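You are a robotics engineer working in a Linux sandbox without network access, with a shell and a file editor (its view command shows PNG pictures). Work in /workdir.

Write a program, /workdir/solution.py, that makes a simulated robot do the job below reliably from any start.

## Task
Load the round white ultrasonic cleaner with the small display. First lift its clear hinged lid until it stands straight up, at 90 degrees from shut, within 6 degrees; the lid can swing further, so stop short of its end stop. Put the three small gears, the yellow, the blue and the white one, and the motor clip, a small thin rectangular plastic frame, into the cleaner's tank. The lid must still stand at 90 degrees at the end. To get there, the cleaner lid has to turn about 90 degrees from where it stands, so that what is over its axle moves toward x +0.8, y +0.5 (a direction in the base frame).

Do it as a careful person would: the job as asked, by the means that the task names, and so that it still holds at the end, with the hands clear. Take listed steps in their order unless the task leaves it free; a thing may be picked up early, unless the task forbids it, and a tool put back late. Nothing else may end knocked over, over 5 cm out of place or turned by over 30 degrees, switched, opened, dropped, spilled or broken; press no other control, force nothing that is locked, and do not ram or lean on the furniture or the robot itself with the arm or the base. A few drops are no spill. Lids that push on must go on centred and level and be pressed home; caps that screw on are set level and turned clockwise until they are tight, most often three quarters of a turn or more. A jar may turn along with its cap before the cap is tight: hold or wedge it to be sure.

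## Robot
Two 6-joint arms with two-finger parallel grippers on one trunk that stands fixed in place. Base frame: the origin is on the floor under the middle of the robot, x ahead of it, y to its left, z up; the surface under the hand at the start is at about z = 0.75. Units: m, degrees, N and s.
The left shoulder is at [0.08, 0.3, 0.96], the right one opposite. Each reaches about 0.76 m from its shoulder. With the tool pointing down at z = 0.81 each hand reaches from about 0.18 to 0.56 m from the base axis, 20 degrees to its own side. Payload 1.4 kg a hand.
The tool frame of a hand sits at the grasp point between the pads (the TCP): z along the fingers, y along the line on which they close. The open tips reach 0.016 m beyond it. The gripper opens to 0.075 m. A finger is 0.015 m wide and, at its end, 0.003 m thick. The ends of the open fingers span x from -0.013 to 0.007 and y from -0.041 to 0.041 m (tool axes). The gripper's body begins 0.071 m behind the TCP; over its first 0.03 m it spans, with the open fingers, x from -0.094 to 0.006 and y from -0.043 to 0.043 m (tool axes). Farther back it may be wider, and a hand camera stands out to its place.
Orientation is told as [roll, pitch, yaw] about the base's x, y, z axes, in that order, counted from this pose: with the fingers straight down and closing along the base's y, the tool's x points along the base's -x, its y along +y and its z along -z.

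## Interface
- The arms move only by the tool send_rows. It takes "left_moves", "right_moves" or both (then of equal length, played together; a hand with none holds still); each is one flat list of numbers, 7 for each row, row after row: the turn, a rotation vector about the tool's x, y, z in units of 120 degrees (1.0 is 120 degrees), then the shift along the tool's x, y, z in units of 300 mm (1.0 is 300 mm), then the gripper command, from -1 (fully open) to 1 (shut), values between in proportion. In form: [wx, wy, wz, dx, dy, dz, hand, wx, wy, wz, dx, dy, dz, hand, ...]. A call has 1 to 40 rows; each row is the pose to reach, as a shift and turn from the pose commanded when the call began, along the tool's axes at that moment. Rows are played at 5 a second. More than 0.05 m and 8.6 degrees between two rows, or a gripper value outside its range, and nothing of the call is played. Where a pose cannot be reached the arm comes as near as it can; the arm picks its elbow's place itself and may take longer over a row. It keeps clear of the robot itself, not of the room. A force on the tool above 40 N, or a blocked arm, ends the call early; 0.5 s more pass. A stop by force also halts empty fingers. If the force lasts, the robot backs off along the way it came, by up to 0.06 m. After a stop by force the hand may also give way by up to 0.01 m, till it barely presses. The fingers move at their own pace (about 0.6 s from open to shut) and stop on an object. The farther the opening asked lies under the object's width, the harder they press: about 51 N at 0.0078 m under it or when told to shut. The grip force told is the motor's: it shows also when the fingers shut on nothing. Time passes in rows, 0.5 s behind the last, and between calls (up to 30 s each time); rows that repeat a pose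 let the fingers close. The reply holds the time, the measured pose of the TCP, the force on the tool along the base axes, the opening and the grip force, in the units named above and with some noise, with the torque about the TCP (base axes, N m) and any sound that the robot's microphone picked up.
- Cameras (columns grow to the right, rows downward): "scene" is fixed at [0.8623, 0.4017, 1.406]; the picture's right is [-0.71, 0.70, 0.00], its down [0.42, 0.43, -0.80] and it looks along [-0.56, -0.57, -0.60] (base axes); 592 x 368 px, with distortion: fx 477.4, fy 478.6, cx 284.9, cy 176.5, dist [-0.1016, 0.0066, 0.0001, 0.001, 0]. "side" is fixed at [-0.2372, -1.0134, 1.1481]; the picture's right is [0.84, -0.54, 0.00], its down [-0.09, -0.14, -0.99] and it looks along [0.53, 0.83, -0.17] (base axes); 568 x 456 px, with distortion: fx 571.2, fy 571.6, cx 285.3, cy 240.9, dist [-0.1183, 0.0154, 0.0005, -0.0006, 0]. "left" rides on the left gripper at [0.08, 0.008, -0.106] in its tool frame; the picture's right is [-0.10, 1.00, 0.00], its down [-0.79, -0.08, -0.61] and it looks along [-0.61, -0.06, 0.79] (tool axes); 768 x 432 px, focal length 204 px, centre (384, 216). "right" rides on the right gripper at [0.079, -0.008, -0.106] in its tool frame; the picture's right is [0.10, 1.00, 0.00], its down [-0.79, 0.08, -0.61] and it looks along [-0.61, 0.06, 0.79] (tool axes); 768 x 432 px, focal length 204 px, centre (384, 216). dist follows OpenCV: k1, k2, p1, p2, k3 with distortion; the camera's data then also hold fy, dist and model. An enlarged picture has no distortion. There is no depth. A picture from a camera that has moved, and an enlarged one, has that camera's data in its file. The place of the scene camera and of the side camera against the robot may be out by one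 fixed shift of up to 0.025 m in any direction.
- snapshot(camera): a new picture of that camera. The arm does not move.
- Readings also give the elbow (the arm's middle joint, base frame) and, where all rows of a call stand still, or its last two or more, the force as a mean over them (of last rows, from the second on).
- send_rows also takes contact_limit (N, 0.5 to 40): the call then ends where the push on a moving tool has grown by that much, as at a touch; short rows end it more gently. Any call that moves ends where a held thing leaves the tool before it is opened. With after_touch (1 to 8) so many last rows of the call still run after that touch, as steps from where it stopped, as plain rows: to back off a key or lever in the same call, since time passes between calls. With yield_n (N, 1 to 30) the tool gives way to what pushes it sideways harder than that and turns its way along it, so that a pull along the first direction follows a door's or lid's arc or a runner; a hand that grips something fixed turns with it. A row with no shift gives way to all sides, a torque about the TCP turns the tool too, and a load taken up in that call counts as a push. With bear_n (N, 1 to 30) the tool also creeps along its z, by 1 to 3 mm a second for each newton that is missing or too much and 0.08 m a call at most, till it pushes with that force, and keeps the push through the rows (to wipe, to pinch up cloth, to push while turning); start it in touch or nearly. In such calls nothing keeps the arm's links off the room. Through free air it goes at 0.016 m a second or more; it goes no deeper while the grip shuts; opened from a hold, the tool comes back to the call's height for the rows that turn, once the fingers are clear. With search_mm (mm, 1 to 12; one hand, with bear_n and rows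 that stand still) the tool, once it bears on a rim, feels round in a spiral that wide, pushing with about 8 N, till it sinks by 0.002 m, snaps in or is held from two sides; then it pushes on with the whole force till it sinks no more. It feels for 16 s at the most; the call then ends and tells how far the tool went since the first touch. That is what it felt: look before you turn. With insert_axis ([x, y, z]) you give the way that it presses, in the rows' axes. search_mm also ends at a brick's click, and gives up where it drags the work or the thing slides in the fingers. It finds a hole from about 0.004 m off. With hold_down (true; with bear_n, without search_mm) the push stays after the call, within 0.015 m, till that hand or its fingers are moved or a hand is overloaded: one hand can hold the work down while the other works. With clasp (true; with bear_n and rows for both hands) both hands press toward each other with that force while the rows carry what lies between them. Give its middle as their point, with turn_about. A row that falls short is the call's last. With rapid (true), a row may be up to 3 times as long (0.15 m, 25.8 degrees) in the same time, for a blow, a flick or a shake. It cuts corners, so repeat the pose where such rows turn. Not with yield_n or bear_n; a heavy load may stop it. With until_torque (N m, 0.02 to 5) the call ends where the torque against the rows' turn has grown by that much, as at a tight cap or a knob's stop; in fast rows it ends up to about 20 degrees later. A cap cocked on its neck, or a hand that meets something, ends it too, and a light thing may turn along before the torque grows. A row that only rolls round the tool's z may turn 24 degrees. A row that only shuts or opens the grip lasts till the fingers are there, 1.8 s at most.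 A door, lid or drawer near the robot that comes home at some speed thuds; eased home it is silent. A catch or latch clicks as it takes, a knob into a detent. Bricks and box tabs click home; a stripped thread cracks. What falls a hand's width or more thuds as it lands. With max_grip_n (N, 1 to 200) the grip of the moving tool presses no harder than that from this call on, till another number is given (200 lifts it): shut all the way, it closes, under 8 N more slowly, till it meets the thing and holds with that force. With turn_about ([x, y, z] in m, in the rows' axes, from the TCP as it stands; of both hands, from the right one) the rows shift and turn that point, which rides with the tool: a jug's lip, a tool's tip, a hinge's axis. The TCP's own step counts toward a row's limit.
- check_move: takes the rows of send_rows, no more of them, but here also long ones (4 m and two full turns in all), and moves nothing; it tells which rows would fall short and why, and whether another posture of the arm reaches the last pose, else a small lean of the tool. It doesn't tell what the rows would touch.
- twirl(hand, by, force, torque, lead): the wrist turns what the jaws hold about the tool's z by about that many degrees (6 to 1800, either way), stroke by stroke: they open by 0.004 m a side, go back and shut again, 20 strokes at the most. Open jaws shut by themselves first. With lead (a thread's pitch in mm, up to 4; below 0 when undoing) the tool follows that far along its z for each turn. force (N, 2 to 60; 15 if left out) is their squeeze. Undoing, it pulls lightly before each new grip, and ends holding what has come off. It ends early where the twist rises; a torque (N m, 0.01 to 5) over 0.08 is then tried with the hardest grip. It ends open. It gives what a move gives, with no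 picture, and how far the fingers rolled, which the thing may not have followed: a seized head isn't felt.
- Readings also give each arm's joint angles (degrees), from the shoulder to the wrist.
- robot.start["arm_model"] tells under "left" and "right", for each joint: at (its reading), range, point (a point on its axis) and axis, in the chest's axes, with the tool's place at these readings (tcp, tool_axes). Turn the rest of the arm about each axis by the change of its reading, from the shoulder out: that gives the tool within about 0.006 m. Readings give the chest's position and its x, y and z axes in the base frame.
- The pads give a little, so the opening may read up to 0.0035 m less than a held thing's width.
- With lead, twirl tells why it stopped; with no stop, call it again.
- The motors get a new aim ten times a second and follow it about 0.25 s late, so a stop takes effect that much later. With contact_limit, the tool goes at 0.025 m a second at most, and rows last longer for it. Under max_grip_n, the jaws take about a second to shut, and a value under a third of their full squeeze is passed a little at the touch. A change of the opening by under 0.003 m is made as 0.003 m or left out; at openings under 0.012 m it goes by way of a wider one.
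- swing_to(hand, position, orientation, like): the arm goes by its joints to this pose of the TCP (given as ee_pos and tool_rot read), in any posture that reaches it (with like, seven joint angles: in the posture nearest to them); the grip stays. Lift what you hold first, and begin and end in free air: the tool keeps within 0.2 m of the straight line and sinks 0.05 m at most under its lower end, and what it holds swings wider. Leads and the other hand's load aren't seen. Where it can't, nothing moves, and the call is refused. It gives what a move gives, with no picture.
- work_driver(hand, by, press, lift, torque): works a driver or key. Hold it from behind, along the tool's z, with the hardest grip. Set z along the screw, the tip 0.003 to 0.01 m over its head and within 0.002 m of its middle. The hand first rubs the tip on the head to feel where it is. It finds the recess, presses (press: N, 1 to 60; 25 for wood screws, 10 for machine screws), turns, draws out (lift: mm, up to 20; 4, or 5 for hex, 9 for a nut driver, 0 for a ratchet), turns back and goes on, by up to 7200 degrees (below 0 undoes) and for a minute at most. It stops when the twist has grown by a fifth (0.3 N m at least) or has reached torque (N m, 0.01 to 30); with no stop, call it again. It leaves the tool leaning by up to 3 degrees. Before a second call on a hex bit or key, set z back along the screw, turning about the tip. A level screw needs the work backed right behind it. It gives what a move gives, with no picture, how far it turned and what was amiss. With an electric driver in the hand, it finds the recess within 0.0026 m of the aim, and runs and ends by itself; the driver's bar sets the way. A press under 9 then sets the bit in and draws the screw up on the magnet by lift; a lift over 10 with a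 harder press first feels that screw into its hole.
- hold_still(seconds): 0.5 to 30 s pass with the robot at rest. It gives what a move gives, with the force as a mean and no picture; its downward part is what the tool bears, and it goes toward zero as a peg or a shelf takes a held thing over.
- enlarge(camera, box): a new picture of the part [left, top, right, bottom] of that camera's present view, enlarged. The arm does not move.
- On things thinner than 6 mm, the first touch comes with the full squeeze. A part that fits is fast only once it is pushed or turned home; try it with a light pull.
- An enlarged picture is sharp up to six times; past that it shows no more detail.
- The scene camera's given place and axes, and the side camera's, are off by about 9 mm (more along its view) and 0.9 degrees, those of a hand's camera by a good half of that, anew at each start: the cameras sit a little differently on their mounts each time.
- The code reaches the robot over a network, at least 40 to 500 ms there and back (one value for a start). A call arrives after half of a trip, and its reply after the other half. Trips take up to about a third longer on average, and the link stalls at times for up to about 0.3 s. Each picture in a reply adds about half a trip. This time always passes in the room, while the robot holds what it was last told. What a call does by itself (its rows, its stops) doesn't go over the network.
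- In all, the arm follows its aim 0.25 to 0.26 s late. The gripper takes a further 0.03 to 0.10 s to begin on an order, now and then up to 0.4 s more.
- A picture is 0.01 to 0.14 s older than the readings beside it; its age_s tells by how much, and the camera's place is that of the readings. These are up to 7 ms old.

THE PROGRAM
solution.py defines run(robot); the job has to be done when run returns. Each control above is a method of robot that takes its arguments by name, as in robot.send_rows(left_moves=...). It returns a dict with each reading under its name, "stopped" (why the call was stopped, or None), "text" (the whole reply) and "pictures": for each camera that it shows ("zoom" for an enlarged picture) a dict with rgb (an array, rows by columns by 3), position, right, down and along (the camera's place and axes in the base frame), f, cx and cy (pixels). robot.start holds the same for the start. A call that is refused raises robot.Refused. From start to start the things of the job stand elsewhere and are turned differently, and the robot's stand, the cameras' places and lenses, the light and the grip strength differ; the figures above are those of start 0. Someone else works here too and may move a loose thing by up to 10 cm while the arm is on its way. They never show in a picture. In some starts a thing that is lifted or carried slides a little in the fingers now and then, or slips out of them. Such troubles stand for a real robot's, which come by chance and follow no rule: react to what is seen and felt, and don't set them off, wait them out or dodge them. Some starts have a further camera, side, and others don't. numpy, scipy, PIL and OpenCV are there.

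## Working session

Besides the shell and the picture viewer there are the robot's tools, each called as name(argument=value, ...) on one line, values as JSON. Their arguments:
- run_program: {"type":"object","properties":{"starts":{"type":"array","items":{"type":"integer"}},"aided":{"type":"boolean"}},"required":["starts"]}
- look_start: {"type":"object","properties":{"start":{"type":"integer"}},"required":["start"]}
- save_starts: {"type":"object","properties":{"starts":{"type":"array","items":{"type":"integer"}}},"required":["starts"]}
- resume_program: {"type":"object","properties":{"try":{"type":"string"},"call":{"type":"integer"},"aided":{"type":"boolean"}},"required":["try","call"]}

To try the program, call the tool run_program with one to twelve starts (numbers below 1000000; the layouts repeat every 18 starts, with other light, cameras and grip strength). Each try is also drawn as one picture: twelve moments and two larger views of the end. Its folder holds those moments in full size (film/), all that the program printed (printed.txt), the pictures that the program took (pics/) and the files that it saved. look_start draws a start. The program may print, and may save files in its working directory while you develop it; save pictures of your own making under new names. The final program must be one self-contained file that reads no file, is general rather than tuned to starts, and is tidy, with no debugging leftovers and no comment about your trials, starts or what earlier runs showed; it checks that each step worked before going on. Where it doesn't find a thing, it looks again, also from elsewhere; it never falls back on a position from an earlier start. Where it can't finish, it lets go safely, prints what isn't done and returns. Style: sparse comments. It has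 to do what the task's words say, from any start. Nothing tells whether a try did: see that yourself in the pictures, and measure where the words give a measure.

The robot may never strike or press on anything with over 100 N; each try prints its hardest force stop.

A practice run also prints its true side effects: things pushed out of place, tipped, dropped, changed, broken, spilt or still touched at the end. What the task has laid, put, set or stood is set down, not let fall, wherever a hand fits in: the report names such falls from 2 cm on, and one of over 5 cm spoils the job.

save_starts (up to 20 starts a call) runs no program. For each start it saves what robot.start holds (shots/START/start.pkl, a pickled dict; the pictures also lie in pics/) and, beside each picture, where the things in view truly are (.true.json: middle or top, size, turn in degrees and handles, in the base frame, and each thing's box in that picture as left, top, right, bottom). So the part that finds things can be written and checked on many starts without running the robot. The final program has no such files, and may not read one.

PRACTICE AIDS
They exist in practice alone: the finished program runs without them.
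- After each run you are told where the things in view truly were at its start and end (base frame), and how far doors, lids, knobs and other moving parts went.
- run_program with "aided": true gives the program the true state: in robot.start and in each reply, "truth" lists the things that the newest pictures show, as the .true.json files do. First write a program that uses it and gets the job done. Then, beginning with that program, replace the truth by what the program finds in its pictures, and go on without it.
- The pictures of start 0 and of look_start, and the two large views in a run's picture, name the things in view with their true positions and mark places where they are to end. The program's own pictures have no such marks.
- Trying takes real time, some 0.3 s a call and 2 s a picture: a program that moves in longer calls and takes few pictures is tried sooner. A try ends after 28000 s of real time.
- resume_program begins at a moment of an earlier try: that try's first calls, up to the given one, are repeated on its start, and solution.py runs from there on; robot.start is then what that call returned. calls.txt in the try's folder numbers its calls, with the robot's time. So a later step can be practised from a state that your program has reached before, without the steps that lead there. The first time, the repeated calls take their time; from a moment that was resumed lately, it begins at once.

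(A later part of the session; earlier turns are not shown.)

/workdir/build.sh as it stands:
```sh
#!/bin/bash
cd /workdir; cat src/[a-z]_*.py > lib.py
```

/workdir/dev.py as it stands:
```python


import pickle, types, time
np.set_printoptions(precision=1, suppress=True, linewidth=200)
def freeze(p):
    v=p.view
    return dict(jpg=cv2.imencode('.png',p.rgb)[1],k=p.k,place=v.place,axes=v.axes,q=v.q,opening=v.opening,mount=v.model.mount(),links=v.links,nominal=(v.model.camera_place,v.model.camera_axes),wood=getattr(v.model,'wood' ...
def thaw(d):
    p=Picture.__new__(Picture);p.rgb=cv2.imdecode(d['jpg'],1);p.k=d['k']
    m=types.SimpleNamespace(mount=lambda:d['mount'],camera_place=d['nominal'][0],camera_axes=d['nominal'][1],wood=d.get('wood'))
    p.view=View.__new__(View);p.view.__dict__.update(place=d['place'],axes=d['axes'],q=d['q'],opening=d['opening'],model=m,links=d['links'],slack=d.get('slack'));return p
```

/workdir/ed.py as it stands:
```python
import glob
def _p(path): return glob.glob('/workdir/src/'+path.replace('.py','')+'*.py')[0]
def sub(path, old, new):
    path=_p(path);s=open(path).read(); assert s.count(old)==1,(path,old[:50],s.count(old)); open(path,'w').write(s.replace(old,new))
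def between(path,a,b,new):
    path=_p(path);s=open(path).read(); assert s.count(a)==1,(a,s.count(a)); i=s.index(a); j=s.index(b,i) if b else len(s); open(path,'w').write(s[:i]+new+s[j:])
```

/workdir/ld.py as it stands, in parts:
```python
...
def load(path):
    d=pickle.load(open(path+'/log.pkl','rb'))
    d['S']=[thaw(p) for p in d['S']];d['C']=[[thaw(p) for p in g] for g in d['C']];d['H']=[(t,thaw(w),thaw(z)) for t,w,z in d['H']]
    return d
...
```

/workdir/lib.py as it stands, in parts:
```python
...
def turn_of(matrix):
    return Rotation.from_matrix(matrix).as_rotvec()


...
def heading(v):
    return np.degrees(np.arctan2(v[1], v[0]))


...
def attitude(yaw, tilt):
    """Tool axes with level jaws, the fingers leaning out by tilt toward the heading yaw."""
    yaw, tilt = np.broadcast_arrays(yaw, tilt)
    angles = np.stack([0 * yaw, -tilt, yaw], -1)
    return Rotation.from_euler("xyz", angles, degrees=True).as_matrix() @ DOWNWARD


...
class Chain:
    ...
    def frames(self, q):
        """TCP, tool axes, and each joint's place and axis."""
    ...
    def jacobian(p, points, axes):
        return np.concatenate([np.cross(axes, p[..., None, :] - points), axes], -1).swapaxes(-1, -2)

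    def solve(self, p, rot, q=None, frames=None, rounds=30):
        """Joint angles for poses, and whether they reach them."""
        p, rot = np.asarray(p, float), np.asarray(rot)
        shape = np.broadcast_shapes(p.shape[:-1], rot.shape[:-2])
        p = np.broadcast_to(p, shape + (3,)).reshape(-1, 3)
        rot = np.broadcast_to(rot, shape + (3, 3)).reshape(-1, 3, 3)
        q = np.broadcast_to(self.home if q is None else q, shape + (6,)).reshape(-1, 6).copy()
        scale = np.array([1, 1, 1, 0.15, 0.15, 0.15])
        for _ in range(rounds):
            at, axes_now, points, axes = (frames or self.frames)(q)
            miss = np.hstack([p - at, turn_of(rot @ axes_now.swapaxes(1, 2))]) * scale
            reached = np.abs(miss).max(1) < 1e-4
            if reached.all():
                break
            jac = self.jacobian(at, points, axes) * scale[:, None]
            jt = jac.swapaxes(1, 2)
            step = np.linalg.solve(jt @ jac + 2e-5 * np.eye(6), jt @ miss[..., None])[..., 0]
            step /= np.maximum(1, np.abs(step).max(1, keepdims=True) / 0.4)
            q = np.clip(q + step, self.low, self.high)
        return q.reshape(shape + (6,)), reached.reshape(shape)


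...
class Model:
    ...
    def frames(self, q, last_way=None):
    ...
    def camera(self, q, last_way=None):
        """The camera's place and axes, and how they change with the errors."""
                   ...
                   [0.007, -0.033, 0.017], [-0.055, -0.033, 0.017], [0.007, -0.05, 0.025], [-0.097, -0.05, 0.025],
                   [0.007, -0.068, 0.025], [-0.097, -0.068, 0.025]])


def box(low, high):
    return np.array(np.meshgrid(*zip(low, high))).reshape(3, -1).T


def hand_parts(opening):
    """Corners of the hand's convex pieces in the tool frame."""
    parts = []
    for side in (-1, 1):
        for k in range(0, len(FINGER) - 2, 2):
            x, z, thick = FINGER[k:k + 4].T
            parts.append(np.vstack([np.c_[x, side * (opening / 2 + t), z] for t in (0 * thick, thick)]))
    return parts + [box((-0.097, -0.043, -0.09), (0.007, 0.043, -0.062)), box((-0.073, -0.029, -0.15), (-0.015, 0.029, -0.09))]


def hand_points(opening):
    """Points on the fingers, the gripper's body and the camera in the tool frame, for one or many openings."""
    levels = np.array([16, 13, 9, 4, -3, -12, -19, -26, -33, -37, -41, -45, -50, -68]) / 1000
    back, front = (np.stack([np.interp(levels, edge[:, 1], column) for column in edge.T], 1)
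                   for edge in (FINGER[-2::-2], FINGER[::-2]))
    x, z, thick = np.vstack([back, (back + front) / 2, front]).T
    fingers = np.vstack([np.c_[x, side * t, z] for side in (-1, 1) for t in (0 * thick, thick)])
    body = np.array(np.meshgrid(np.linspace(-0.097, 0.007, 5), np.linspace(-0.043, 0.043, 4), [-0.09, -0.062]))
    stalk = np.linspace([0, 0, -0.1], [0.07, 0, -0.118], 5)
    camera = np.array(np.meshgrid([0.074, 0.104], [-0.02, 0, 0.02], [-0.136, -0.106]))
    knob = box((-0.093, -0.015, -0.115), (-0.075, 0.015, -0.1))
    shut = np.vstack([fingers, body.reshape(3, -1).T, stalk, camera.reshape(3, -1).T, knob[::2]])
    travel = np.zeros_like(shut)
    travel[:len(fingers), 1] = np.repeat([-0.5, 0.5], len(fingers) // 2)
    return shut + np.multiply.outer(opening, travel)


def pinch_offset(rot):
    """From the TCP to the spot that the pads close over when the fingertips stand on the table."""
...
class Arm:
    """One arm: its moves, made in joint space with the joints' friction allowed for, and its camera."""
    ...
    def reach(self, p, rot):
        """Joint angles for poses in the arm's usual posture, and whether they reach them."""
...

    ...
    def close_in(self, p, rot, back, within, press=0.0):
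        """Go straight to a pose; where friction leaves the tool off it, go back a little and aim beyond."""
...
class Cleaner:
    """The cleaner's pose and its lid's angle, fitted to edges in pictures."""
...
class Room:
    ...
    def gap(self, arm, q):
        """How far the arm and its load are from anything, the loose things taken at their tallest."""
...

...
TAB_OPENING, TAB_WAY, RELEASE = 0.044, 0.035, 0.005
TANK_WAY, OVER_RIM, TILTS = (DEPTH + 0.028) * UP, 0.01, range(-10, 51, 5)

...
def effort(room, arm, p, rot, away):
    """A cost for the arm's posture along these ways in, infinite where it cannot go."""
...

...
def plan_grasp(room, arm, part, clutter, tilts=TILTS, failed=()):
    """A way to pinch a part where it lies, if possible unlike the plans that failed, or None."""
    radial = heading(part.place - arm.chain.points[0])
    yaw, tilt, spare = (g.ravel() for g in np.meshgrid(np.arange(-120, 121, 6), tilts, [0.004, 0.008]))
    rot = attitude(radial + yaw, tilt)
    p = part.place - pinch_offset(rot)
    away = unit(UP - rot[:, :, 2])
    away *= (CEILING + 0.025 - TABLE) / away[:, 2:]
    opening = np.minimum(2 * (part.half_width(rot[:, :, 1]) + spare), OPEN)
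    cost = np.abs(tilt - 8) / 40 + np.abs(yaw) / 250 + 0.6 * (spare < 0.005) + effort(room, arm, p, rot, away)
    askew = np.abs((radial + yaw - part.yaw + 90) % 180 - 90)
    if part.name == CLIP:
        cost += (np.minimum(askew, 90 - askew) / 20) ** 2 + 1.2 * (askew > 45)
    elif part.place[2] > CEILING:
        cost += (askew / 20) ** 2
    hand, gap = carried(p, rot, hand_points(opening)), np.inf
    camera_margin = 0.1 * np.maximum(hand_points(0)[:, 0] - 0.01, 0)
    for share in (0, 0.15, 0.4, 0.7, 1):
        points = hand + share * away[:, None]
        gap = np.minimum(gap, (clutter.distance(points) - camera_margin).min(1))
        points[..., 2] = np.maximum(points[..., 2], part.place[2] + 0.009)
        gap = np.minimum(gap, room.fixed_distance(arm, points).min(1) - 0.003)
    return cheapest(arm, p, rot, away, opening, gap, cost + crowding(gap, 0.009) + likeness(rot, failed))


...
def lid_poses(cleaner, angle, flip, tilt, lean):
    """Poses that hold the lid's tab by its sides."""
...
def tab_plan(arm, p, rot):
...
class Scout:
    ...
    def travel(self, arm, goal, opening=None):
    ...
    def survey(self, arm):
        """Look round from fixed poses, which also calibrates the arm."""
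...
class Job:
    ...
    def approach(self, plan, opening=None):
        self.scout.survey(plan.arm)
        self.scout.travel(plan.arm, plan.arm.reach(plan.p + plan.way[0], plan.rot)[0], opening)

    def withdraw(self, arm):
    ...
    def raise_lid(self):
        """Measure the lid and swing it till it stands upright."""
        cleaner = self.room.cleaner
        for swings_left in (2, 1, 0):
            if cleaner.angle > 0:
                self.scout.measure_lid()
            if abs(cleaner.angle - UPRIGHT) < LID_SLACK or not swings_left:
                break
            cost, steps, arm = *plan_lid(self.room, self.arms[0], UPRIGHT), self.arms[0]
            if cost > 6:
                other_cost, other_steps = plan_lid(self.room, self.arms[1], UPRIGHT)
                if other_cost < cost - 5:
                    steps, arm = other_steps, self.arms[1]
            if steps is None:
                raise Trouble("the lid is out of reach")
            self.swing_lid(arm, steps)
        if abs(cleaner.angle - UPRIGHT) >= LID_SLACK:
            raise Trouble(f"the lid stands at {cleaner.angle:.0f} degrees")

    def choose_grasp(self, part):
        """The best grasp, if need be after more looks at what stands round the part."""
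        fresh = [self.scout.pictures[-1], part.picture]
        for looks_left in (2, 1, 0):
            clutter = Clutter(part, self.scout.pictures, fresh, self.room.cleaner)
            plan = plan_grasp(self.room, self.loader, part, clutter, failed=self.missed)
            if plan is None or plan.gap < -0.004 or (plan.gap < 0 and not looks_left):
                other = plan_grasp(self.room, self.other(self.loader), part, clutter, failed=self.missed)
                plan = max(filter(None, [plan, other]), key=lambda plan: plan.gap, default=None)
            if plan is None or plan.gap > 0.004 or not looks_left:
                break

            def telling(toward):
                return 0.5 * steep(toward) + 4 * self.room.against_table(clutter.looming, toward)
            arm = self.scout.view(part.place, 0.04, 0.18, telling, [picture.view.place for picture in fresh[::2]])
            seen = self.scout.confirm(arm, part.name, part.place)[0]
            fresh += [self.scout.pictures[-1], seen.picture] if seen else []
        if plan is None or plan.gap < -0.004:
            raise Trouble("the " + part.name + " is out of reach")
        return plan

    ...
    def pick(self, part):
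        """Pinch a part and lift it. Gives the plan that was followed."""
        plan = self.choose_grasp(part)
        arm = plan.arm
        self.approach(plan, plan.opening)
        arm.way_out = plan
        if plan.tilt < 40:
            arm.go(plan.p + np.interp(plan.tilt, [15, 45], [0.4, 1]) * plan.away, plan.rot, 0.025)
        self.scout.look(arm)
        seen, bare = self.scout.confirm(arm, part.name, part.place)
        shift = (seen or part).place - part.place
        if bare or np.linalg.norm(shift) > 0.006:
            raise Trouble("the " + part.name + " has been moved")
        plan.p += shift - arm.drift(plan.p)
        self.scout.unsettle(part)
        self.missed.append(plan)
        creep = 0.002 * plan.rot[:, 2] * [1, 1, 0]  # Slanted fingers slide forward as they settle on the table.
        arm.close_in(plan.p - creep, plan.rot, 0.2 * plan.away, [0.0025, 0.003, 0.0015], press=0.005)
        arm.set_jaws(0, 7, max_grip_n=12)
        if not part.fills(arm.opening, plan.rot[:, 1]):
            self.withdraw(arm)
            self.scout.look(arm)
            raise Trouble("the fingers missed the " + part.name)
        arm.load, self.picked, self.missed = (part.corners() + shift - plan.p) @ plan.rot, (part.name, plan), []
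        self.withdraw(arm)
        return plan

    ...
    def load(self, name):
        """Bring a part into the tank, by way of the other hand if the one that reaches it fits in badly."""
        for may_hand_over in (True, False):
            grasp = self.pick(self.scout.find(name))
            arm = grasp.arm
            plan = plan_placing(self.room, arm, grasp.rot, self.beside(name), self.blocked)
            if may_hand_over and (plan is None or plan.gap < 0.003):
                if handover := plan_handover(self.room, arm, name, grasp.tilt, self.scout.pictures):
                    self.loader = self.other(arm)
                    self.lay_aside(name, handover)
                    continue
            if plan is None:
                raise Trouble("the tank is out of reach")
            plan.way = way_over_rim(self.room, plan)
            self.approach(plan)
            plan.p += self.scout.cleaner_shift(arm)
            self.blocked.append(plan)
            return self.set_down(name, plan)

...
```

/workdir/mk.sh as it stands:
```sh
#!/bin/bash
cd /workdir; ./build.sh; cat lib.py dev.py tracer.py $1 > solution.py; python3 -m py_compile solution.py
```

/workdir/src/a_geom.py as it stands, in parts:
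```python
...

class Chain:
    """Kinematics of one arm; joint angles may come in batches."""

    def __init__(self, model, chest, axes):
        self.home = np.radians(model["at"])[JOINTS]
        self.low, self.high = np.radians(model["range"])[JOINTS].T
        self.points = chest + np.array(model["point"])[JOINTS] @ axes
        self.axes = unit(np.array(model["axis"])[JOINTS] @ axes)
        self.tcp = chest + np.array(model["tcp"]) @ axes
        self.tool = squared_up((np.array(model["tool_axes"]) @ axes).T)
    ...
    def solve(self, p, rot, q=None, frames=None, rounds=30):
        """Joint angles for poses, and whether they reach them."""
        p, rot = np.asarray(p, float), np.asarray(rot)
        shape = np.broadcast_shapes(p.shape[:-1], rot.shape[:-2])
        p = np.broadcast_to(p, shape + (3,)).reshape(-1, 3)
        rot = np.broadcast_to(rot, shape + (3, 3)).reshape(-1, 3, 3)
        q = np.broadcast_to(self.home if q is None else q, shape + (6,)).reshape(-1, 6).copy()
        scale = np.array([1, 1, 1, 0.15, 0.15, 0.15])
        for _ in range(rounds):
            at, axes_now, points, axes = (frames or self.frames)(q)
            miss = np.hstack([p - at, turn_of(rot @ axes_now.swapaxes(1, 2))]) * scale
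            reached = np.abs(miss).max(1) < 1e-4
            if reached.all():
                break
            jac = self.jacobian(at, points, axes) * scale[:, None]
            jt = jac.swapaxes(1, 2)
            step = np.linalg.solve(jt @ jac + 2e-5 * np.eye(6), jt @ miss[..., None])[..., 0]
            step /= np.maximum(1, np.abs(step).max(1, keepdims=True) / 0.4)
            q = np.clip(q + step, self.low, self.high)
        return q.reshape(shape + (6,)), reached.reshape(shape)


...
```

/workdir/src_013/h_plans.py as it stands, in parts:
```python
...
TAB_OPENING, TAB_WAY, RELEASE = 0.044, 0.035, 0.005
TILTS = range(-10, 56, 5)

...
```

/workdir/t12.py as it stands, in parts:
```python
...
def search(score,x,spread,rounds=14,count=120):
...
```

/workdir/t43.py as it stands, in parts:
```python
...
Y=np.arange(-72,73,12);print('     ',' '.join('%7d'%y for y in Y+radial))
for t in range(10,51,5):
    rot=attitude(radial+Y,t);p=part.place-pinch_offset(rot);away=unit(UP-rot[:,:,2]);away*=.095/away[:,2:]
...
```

```bash
cd /workdir && cp -r src src_021 && cat > an23.py <<'E'
import re,glob,numpy as np
rows=[]
for d in sorted(glob.glob('runs/0*')):
    if int(d[5:8])<17 or not glob.glob(d+'/trace.txt'): continue
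    tilt=None;pos=None
    for l in open(d+'/trace.txt'):
        m=re.search(r'plan_grasp (right) .*gap.* t(-?\d+) l',l)
        if m: tilt=int(m[2])
        m=re.search(r'locate#\d+ \w+ \w+ [\d.]+ \[\s*(-?[\d.]+)\s+(-?[\d.]+)\s*\].*z750',l)
        if m: pos=np.array([float(m[1]),float(m[2])])
        m=re.search(r'go close_in<pick<load miss \[(.*?)\] F \[(.*?)\]',l)
        if m and tilt is not None:
            ms=np.array(m[1].split(),float);F=np.array(m[2].split(','),float)
            if ms[2]<-3: rows.append([np.linalg.norm(pos-[80,-300]),tilt,ms[2],np.linalg.norm(F),F[2]])
R=np.array(rows)
for a,b in zip([0,350,400,450,500,550,600],[350,400,450,500,550,600,800]):
    for t0,t1 in((-20,22),(22,37),(37,60)):
        k=(R[:,0]>=a)&(R[:,0]<b)&(R[:,1]>t0)&(R[:,1]<=t1)
        if k.any(): print(a,b,'tilt',t0,t1,'n',k.sum(),'z',np.percentile(R[k,2],[0,50,100]).round(1),'|F|',np.percentile(R[k,3],[0,50,100]).round(1),'Fz',np.percentile(R[k,4],[0,50,100]).round(1))
E
python3 an23.py; grep -h "hardest" runs/02*/printed.txt | head
```

```text
0 350 tilt -20 22 n 26 z [-7.3 -6.4 -4.6] |F| [ 3.2  8.3 15.8] Fz [ 3.1  7.6 14.9]
0 350 tilt 22 37 n 2 z [-6.6 -6.6 -6.5] |F| [17.5 18.9 20.3] Fz [14.2 15.4 16.5]
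0 350 tilt 37 60 n 6 z [-6.1 -4.8 -3.8] |F| [ 4.1 12.6 19.9] Fz [ 2.   7.2 16.9]
350 400 tilt -20 22 n 10 z [-7.3 -6.8 -5.9] |F| [5.5 6.5 8.6] Fz [5.4 6.2 7. ]
350 400 tilt 22 37 n 2 z [-6.9 -6.9 -6.9] |F| [ 9.8 10.3 10.7] Fz [7.6 8.3 9. ]
350 400 tilt 37 60 n 1 z [-6.2 -6.2 -6.2] |F| [20.8 20.8 20.8] Fz [15.7 15.7 15.7]
400 450 tilt -20 22 n 13 z [-7.1 -6.8 -6.3] |F| [4.8 5.6 7.8] Fz [3.8 5.  6.2]
450 500 tilt -20 22 n 19 z [-7.2 -6.9 -4.9] |F| [4.  6.1 9.7] Fz [2.6 4.4 6.8]
500 550 tilt -20 22 n 12 z [-7.4 -7.  -6. ] |F| [3.4 7.4 9.7] Fz [2.1 3.2 4.5]
500 550 tilt 22 37 n 2 z [-7.  -6.8 -6.5] |F| [4.3 6.5 8.6] Fz [3.7 4.  4.3]
500 550 tilt 37 60 n 3 z [-5.8 -4.7 -4.7] |F| [7.4 8.7 9. ] Fz [3.6 4.4 4.9]
550 600 tilt 22 37 n 7 z [-7.2 -6.6 -6.3] |F| [ 6.7  8.9 10.2] Fz [1.8 2.8 3.3]
550 600 tilt 37 60 n 6 z [-8.4 -6.4 -5.4] |F| [4.6 7.7 9.8] Fz [3.2 3.4 3.9]
600 800 tilt -20 22 n 1 z [-5.7 -5.7 -5.7] |F| [3.9 3.9 3.9] Fz [3.7 3.7 3.7]
600 800 tilt 22 37 n 6 z [-7.3 -6.7 -6.3] |F| [ 5.4  8.5 10.7] Fz [1.2 2.4 3.2]
600 800 tilt 37 60 n 28 z [-8.4 -6.  -5. ] |F| [ 2.1  9.3 16.3] Fz [1.3 2.2 3.2]
```

```bash
cd /workdir && python3 - <<'E'
from ld import *
import types
np.set_printoptions(precision=1,suppress=True,linewidth=220)
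s=pickle.load(open(f'shots/12/start.pkl','rb'));arm=Arm(types.SimpleNamespace(start=s),'right')
arm.chain.low[2]-=np.radians(12)
for d,pl in(('010_start12',[.7589,-.2129]),('021_start120',[.7605,-.2137])):
    L=pickle.load(open(f'runs/{d}/log.pkl','rb'));e=L['errors'][0]
    print(d,len(e),np.degrees(e[:6]),e[6:11]*100,e[17:]*1000)
    if len(e)!=26: continue
    arm.model.errors=e;place=np.r_[pl,.75];radial=heading(place-arm.chain.points[0])
    for t in(53,54,55,56):
        rot=attitude(radial,t);q,ok=arm.reach(place-pinch_offset(rot),rot);print('  ',t,ok,np.degrees(q))
E=[]
for d in sorted(glob.glob('runs/02[01]*')+glob.glob('runs/019*')):
    try: L=pickle.load(open(d+'/log.pkl','rb'))
    except Exception: continue
    E.append(np.r_[np.degrees(L['errors'][0][:6]),L['errors'][0][17:20]*1000,L['errors'][0][23:]*1000])
E=np.array(E);print(len(E),E.mean(0),E.std(0))
E
grep -a "swing\|close_in<pick" runs/010_start12/calls.txt | head -3
```

```text
010_start12 23 [-0.   0.1 -0.2 -3.2 -0.9  1.7] [-1.8 -0.7 -3.3 -2.9 -0.2] [  0.    0.    0.3   0.3 -17.3  -0. ]
021_start120 26 [-0.   0.3 -0.3 -3.2 -0.9  1.9] [-1.3 -0.  -3.8 -4.9 -0.2] [ -0.5  -0.1   2.6  -0.7 -15.3  -0.3   1.8  -0.3  -0.8]
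   53 True [ 7.1 89.8 18.6 21.6 90.9 -1.8]
   54 True [ 7.1 85.9 27.1 15.9 90.9 -1.8]
   55 True [ 7.1 83.8 32.2 11.9 90.9 -1.8]
   56 True [ 7.1 82.4 35.9  8.7 90.9 -1.8]
18 [ 0.   0.3 -0.3 -0.2 -0.2 -1.2 -0.5  0.3 -0.4  1.6 -0.1 -1.1] [0.4 0.3 0.6 2.5 1.3 2.1 0.9 0.2 1.9 0.3 0.2 0.4]
```

```bash
cd /workdir && python3 - <<'E'
from ed import *
sub('a_geom','''            jac = self.jacobian(at, points, axes) * scale[:, None]
            jt = jac.swapaxes(1, 2)
''','''            jac = self.jacobian(at, points, axes) * scale[:, None]
            pull = (miss[:, None] @ jac)[:, 0]
            jac *= np.where(pull > 0, q < self.high, q > self.low)[:, None]
            jt = jac.swapaxes(1, 2)
''')
sub('a_geom','"""Joint angles for poses, and whether they reach them."""','"""Joint angles for poses, or for the nearest ones within the joints\' limits, and whether they reach them."""')
sub('c_hand','''    camera = np.array(np.meshgrid([0.074, 0.104], [-0.02, 0, 0.02], [-0.136, -0.106]))
''','''    camera = [(x, y, z) for x, z in CAMERA for y in (-0.02, 0, 0.02)]
''')
sub('c_hand','stalk, camera.reshape(3, -1).T, knob','stalk, camera, knob')
sub('c_hand','''[0.007, -0.068, 0.025], [-0.097, -0.068, 0.025]])
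''','''[0.007, -0.068, 0.025], [-0.097, -0.068, 0.025]])
CAMERA = [(0.074, -0.116), (0.091, -0.103), (0.092, -0.139), (0.108, -0.125)]
''')
sub('c_hand','''    return parts + [box((-0.097, -0.043, -0.09), (0.007, 0.043, -0.062)), box((-0.073, -0.029, -0.15), (-0.015, 0.029, -0.09))]
''','''    parts.append(box((-0.097, -0.043, -0.09), (0.007, 0.043, -0.062)))
    return parts + [box((-0.073, -0.029, -0.15), (-0.015, 0.029, -0.09))]
''')
sub('h_plans','range(-10, 51, 5)','range(-10, 56, 5)')
sub('h_plans','''    cost = np.abs(tilt - 8) / 40 + np.abs(yaw) / 250 + 0.6 * (spare < 0.005) + effort(room, arm, p, rot, away)
''','''    cost = np.abs(tilt - 8) / 40 + 3 * (tilt > 50) + np.abs(yaw) / 250 + 0.6 * (spare < 0.005)
    cost += effort(room, arm, p, rot, away)
''')
sub('i_job','''            if cost > 6:
                other_cost''','''            if cost > 6:
                self.scout.survey(self.arms[1])
                other_cost''')
sub('i_job','''                other = plan_grasp(self.room, self.other(self.loader), part, clutter, failed=self.missed)
                plan = max(filter(None, [plan, other]), key=lambda plan: plan.gap, default=None)
''','''                other = plan_grasp(self.room, self.other(self.loader), part, clutter, failed=self.missed)
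                if other and not other.arm.view and (plan is None or other.gap > plan.gap):
                    self.scout.survey(other.arm)
                    other = plan_grasp(self.room, other.arm, part, clutter, failed=self.missed)
                plan = max(filter(None, [plan, other]), key=lambda plan: plan.gap, default=None)
''')
sub('i_job','''        self.scout.survey(plan.arm)
        self.scout.travel(plan.arm, plan.arm.reach(plan.p + plan.way[0], plan.rot)[0], opening)
''','''        self.scout.travel(plan.arm, plan.arm.reach(plan.p + plan.way[0], plan.rot)[0], opening)
''')
sub('i_job','''        arm.close_in(plan.p - creep, plan.rot, 0.2 * plan.away, [0.0025, 0.003, 0.0015], press=0.005)
''','''        press = np.interp(np.linalg.norm((plan.p - arm.chain.points[0])[:2]), [0.3, 0.5], [0.003, 0.005])
        arm.close_in(plan.p - creep, plan.rot, 0.2 * plan.away, [0.0025, 0.003, 0.0015], press)
''')
E
grep -n "self.loader" src/i_job.py; ./build.sh; cat > t46.py <<'E'
from ld import *
import types,time
np.set_printoptions(precision=1,suppress=True,linewidth=220)
L=pickle.load(open('runs/021_start113/log.pkl','rb'))
s=pickle.load(open(f'shots/5/start.pkl','rb'));arm=Arm(types.SimpleNamespace(start=s),'left');arm.model.errors=L['errors'][1]
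c=Cleaner((0,0),0.);c.pose=L['cleaner'][0]
for t in(10,15,20,25):
  pl=tab_plan(arm,*lid_poses(c,0.,180.,t*1.,np.array(0.)))
  for p in(pl.p,pl.p+pl.away):
    q,ok=arm.reach(p,pl.rot);a,R=arm.model.frames(q)[:2];print(t,ok,np.degrees(q),(a-p)*1e3,np.degrees(turn_of(R@pl.rot.T)))
# reach statistics
import importlib.util
rng=np.random.default_rng(1);q=rng.uniform(np.radians([-60,0,27,-85,30,-115]),np.radians([60,100,150,85,150,115]),(5000,6))
p,R=arm.model.frames(q)[:2];k=(R[:,2,2]<-.3)&(p[:,0]>.25);t=time.time();print(k.sum(),arm.reach(p[k],R[k])[1].mean(),time.time()-t)
E
python3 t46.py; mkdir -p /tmp/old && cat src_021/[a-z]_*.py > /tmp/old/lib.py && cp ld.py t46.py /tmp/old/ && (cd /tmp/old && ln -sfn /workdir/runs runs && ln -sfn /workdir/shots shots && python3 t46.py)
```

```text
257:        self.loader, self.picked, self.missed, self.blocked = self.arms[0], None, [], []
323:            plan = plan_grasp(self.room, self.loader, part, clutter, failed=self.missed)
325:                other = plan_grasp(self.room, self.other(self.loader), part, clutter, failed=self.missed)
402:                    self.loader = self.other(arm)
10 False [ 31.5  79.   26.7  85.5  83.3 -34.4] [-78.5  50.  -81.6] [ 8.7 13.8  0.1]
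10 False [ 31.3  63.4  26.7  77.5  83.4 -34.6] [-19.8  11.9  10. ] [-3.5 -5.8  0. ]
15 False [ 30.5  79.4  26.7  85.5  80.3 -34.8] [-79.8  49.1 -85.2] [10.8 17.9  0.2]
15 False [ 30.2  75.5  26.7  85.5  80.2 -35. ] [-66.4  40.5 -89.5] [ 8.7 14.6  0.3]
20 False [ 29.6  68.9  26.7  70.1  77.3 -35. ] [-0.7  0.4 -0.2] [-0.2 -0.4  0. ]
20 False [ 29.1  72.2  26.7  81.7  77.1 -35.4] [-44.   25.8 -65. ] [ 7.  12.2  0.1]
25 True [ 28.6  59.9  45.1  57.1  74.2 -35. ] [-0.  0. -0.] [-0. -0.  0.]
25 True [ 28.   57.8  41.2  63.2  74.  -35.5] [-0.  0. -0.] [-0. -0.  0.]
2127 0.9487541137752703 0.6376063823699951Traceback (most recent call last):
  File "/tmp/old/t46.py", line 1, in <module>
    from ld import *
  File "/tmp/old/ld.py", line 3, in <module>
    exec(open('dev.py').read())
         ~~~~^^^^^^^^^^
FileNotFoundError: [Errno 2] No such file or directory: 'dev.py'
```

```bash
cd /workdir && python3 - <<'E'
from ed import *
between('a_geom','            pull = (miss','            step /= np.maximum','''            step = damped_step(jac, miss)
            free = np.where(step > 0, q < self.high, q > self.low)
            step = step if free.all() else damped_step(jac * free[:, None], miss)
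''')
sub('a_geom','''class Chain:
''','''def damped_step(jac, miss):
    jt = jac.swapaxes(1, 2)
    return np.linalg.solve(jt @ jac + 2e-5 * np.eye(6), jt @ miss[..., None])[..., 0]


class Chain:
''')
E
sed -n '/def solve/,/return q.reshape/p' src/a_geom.py; ./build.sh; python3 t46.py; cp dev.py /tmp/old/; cd /tmp/old; python3 t46.py
```

```text
    def solve(self, p, rot, q=None, frames=None, rounds=30):
        """Joint angles for poses, or for the nearest ones within the joints' limits, and whether they reach them."""
        p, rot = np.asarray(p, float), np.asarray(rot)
        shape = np.broadcast_shapes(p.shape[:-1], rot.shape[:-2])
        p = np.broadcast_to(p, shape + (3,)).reshape(-1, 3)
        rot = np.broadcast_to(rot, shape + (3, 3)).reshape(-1, 3, 3)
        q = np.broadcast_to(self.home if q is None else q, shape + (6,)).reshape(-1, 6).copy()
        scale = np.array([1, 1, 1, 0.15, 0.15, 0.15])
        for _ in range(rounds):
            at, axes_now, points, axes = (frames or self.frames)(q)
            miss = np.hstack([p - at, turn_of(rot @ axes_now.swapaxes(1, 2))]) * scale
            reached = np.abs(miss).max(1) < 1e-4
            if reached.all():
                break
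            jac = self.jacobian(at, points, axes) * scale[:, None]
            step = damped_step(jac, miss)
            free = np.where(step > 0, q < self.high, q > self.low)
            step = step if free.all() else damped_step(jac * free[:, None], miss)
            step /= np.maximum(1, np.abs(step).max(1, keepdims=True) / 0.4)
            q = np.clip(q + step, self.low, self.high)
        return q.reshape(shape + (6,)), reached.reshape(shape)
10 False [ 30.9  66.8  26.7  85.5  81.2 -40. ] [-50.2  34.5  15.1] [ 0.8  3.9 -5. ]
10 False [ 31.3  65.2  26.7  74.4  83.3 -34.7] [-10.5   6.4  -4.2] [-4.1 -6.8 -0.1]
15 False [ 30.5  68.9  26.7  71.   80.3 -34.7] [-4.8  2.8 -1.5] [-1.9 -3.1  0.1]
15 False [ 29.5  63.2  26.7  85.5  78.3 -40.3] [-42.8  29.4  10.3] [ 1.2  4.  -4.7]
20 False [ 29.6  68.9  26.7  70.1  77.3 -35. ] [-0.7  0.4 -0.2] [-0.2 -0.4  0. ]
20 False [ 29.2  65.   26.7  73.1  77.2 -35.3] [-1.9  1.  -0.7] [-0.7 -1.2  0.1]
25 True [ 28.6  59.9  45.1  57.1  74.2 -35. ] [-0.  0. -0.] [-0. -0.  0.]
25 True [ 28.   57.8  41.2  63.2  74.  -35.5] [-0.  0. -0.] [-0. -0.  0.]
2127 0.9487541137752703 0.7449307441711426
10 False [ 31.5  86.   26.7  85.5  83.3 -34.4] [-100.5   64.5 -134.2] [12.4 19.8  0.2]
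10 False [ 31.2  84.1  26.7  85.5  83.2 -34.7] [ -91.6   58.7 -155. ] [11.3 18.2  0.2]
15 False [ 30.5  78.8  26.7  85.5  80.3 -34.8] [-78.   48.  -80.2] [10.5 17.4  0.2]
15 False [ 30.2  77.5  26.7  85.5  80.2 -35.1] [ -71.2   43.6 -105. ] [ 9.7 16.3  0.2]
20 False [ 29.6  71.2  26.7  73.1  77.3 -35. ] [-15.7   9.4 -22.3] [2.4 4.1 0.1]
20 False [ 29.1  70.9  26.7  82.4  77.1 -35.4] [-44.1  25.8 -53.9] [ 6.7 11.7  0.1]
25 True [ 28.6  59.9  45.1  57.1  74.2 -35. ] [-0.  0. -0.] [-0. -0.  0.]
25 True [ 28.   57.8  41.2  63.2  74.  -35.5] [-0.  0. -0.] [-0. -0.  0.]
2127 0.9506346967559943 0.5943994522094727
```

```bash
cd /workdir && python3 - <<'E'
from ed import *
sub('i_job','''        for may_hand_over in (True, False):
''','''        for may_hand_over in (True, False):
            self.scout.survey(self.loader)
''')
E
./build.sh; sed -i 's/for t in range(10,51,5)/for t in range(10,56,5)/' t43.py; python3 t43.py 021_start120 'white gear' 32 31 2>&1 | head -16; cat mock2.py | head -40
```

```text
radial 7.018237882760457
          -64     -52     -40     -28     -16      -4       7      19      31      43      55      67      79
t 10        .       .       .       .       .       .       .       .       .       .       .       .       .
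t 15        .       .       .       .       .       .       .       .       .       .       .       .       .
t 20        .       .       .       .       .       .       .       .       .       .       .       .       .
t 25        .       .       .       .       .       .       .       .       .       .       .       .       .
t 30        .       .       .       .       .       .       .       .       .       .       .       .       .
t 35        .       .       .       .       .       .       .       .       .       .       .       .       .
t 40        .       .       .       .       .       .       .       .       .       .       .       .       .
t 45        .       .       .       .       .       .       .       .       .       .       .       .       .
t 50        .       .       .       .       .       .       .       .       .       .       .       .       .
t 55        .       .       .       .       .  34/ 21  36/ 21  33/ -1       .       .       .       .       .
right score -2.3 eye [-223.   37.  131.] share 0.00 [ 15.  46.  77.   7. 115.  16.] 0
left score -inf eye [-236.   23.   66.] share 0.00 [ 40.  85.  27.  -0. 115.  66.] 0
right score -2.0 eye [-198.   25.  143.] share 0.00 [14. 55. 58. 20. 90. -2.] 0
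left score -inf eye [-116.  227.   16.] share 0.00 [ 27.  88.  27. -14.  62. -17.] 0
"""Stand-in with stubbed vision and a toy gripper: catches plain errors in the job's logic."""
import sys,os
from mock import *
from an7 import things
NM={.018:'yellow gear',.015:'blue gear',.016:'white gear',.032:CLIP}
class Toy(Mock):
    def __init__(s,n,slip=0):
        super().__init__(n);T=things(n);s.slip=slip;s.cmd={}
        s.parts={NM[k[1]]:[np.r_[t['centre'][:2],TABLE],t['yaw']+90] for k,t in T.items() if k[0] in('spur gear','motor clip')}
        l=T['cleaner lid',0];piv=np.array(l['pivot']);u=unit((np.array(l['handles'][0])-piv)*[1,1,0])
        s.c=Cleaner(piv+.069*u,0.);s.c.pose[5]=np.radians(heading(u));s.held=None;s.n=0
    def swing_to(s,hand,position,orientation,like=None):
        R=Rotation.from_euler('xyz',orientation,degrees=True).as_matrix()@DOWNWARD
        s.q[hand]=s.ch[hand].solve(np.array(position),R,s.q[hand])[0];s.cmd[hand]=s.q[hand];return s.state()
    def send_rows(s,**k):
        h='left' if 'left_moves' in k else 'right';real=s.q[h].copy();s.q[h]=s.cmd.get(h,real);s.trail=[];super().send_rows(**k);s.cmd[h]=s.q[h]
        for q in s.trail: real=np.clip(real,q-JOINT_LAG,q+JOINT_LAG)
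        s.q[h]=real
        p,R=s.job.arms[h=='left'].model.frames(s.q[h])[:2];tip=p+R@[0,0,.012];stop=None
        if s.w[h]>.005 and s.held:
            if s.held!='lid':
                inside=np.linalg.norm((tip-s.c.middle)[:2])<.05;z=.781 if inside else TABLE
                print('mock: set',s.held,'inside',inside,'drop %.0f'%((tip[2]-z)*1000));s.parts[s.held][0]=np.r_[tip[:2],z]
            s.held=None
        if s.w[h]<.005:
            if not s.held:
                if np.linalg.norm(tip-(lambda o,A:o+A@TAB_GRIP)(*s.c.lid_frame(s.c.angle)))<.012:s.held='lid'
                for n,(at,_) in s.parts.items():
                    if np.linalg.norm(tip-at)<.012:s.held=n;s.n=0
            if s.held=='lid':
                l=(tip-s.c.middle)@s.c.axes-PIVOT;s.c.angle=np.degrees(np.arctan2(l[2],l[0]))
            elif s.held:
                s.n+=1
                if s.slip and s.n==2:
                    s.slip-=1;s.parts[s.held][0]=np.r_[tip[:2]+.02,TABLE];print('mock: slip',s.held);s.held=None;stop='the held thing left the tool'
            s.w[h]={None:0,'lid':.025,CLIP:.031,'yellow gear':.0165}.get(s.held,.015)
        return dict(s.state(),stopped=stop)
    def enlarge(s,camera,box):
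        r=super().enlarge(camera,box);r['pictures']['zoom']['rgb'][:]=[160,130,80];return r
def go(n,slip):
```

```bash
cd /workdir && (timeout 500 python3 mock2.py 12 | tail -8) & (cd /workdir; timeout 500 python3 mock2.py 14:1 | tail -8) & (cd /workdir; timeout 500 python3 mock2.py 5 | tail -6); wait; cd /workdir && ./mk.sh && wc -l solution.py
```

```text
mock: set yellow gear inside True drop 14
mock: set blue gear inside True drop 13
mock: set white gear inside True drop 13
mock: set motor clip inside True drop 16
clock 134 cpu 71 pics 44 mb 398 ['KIN right 90.0', 'LID 90.5 true -0.0', 'LID 90.5 true -0.0']
12 lid 90.6
mock: set yellow gear inside True drop 11
mock: set blue gear inside True drop 14
mock: set white gear inside True drop 11
mock: set motor clip inside True drop 10
clock 168 cpu 84 pics 53 mb 423 ['KIN left 89.7', 'LID 89.0 true -0.0', 'LID 89.0 true -0.0']
5 lid 89.1
mock: slip yellow gear
mock: set yellow gear inside True drop 9
mock: set blue gear inside True drop 12
mock: set white gear inside True drop 11
mock: set motor clip inside False drop 7
mock: set motor clip inside True drop 12
clock 235 cpu 127 pics 67 mb 501 ['KIN right 90.1', 'LID 90.0 true -0.0', 'arm was stopped: held thing left tool pl', 'LID 90.0 true -0.0']
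14 lid 89.8
1950 solution.py
```

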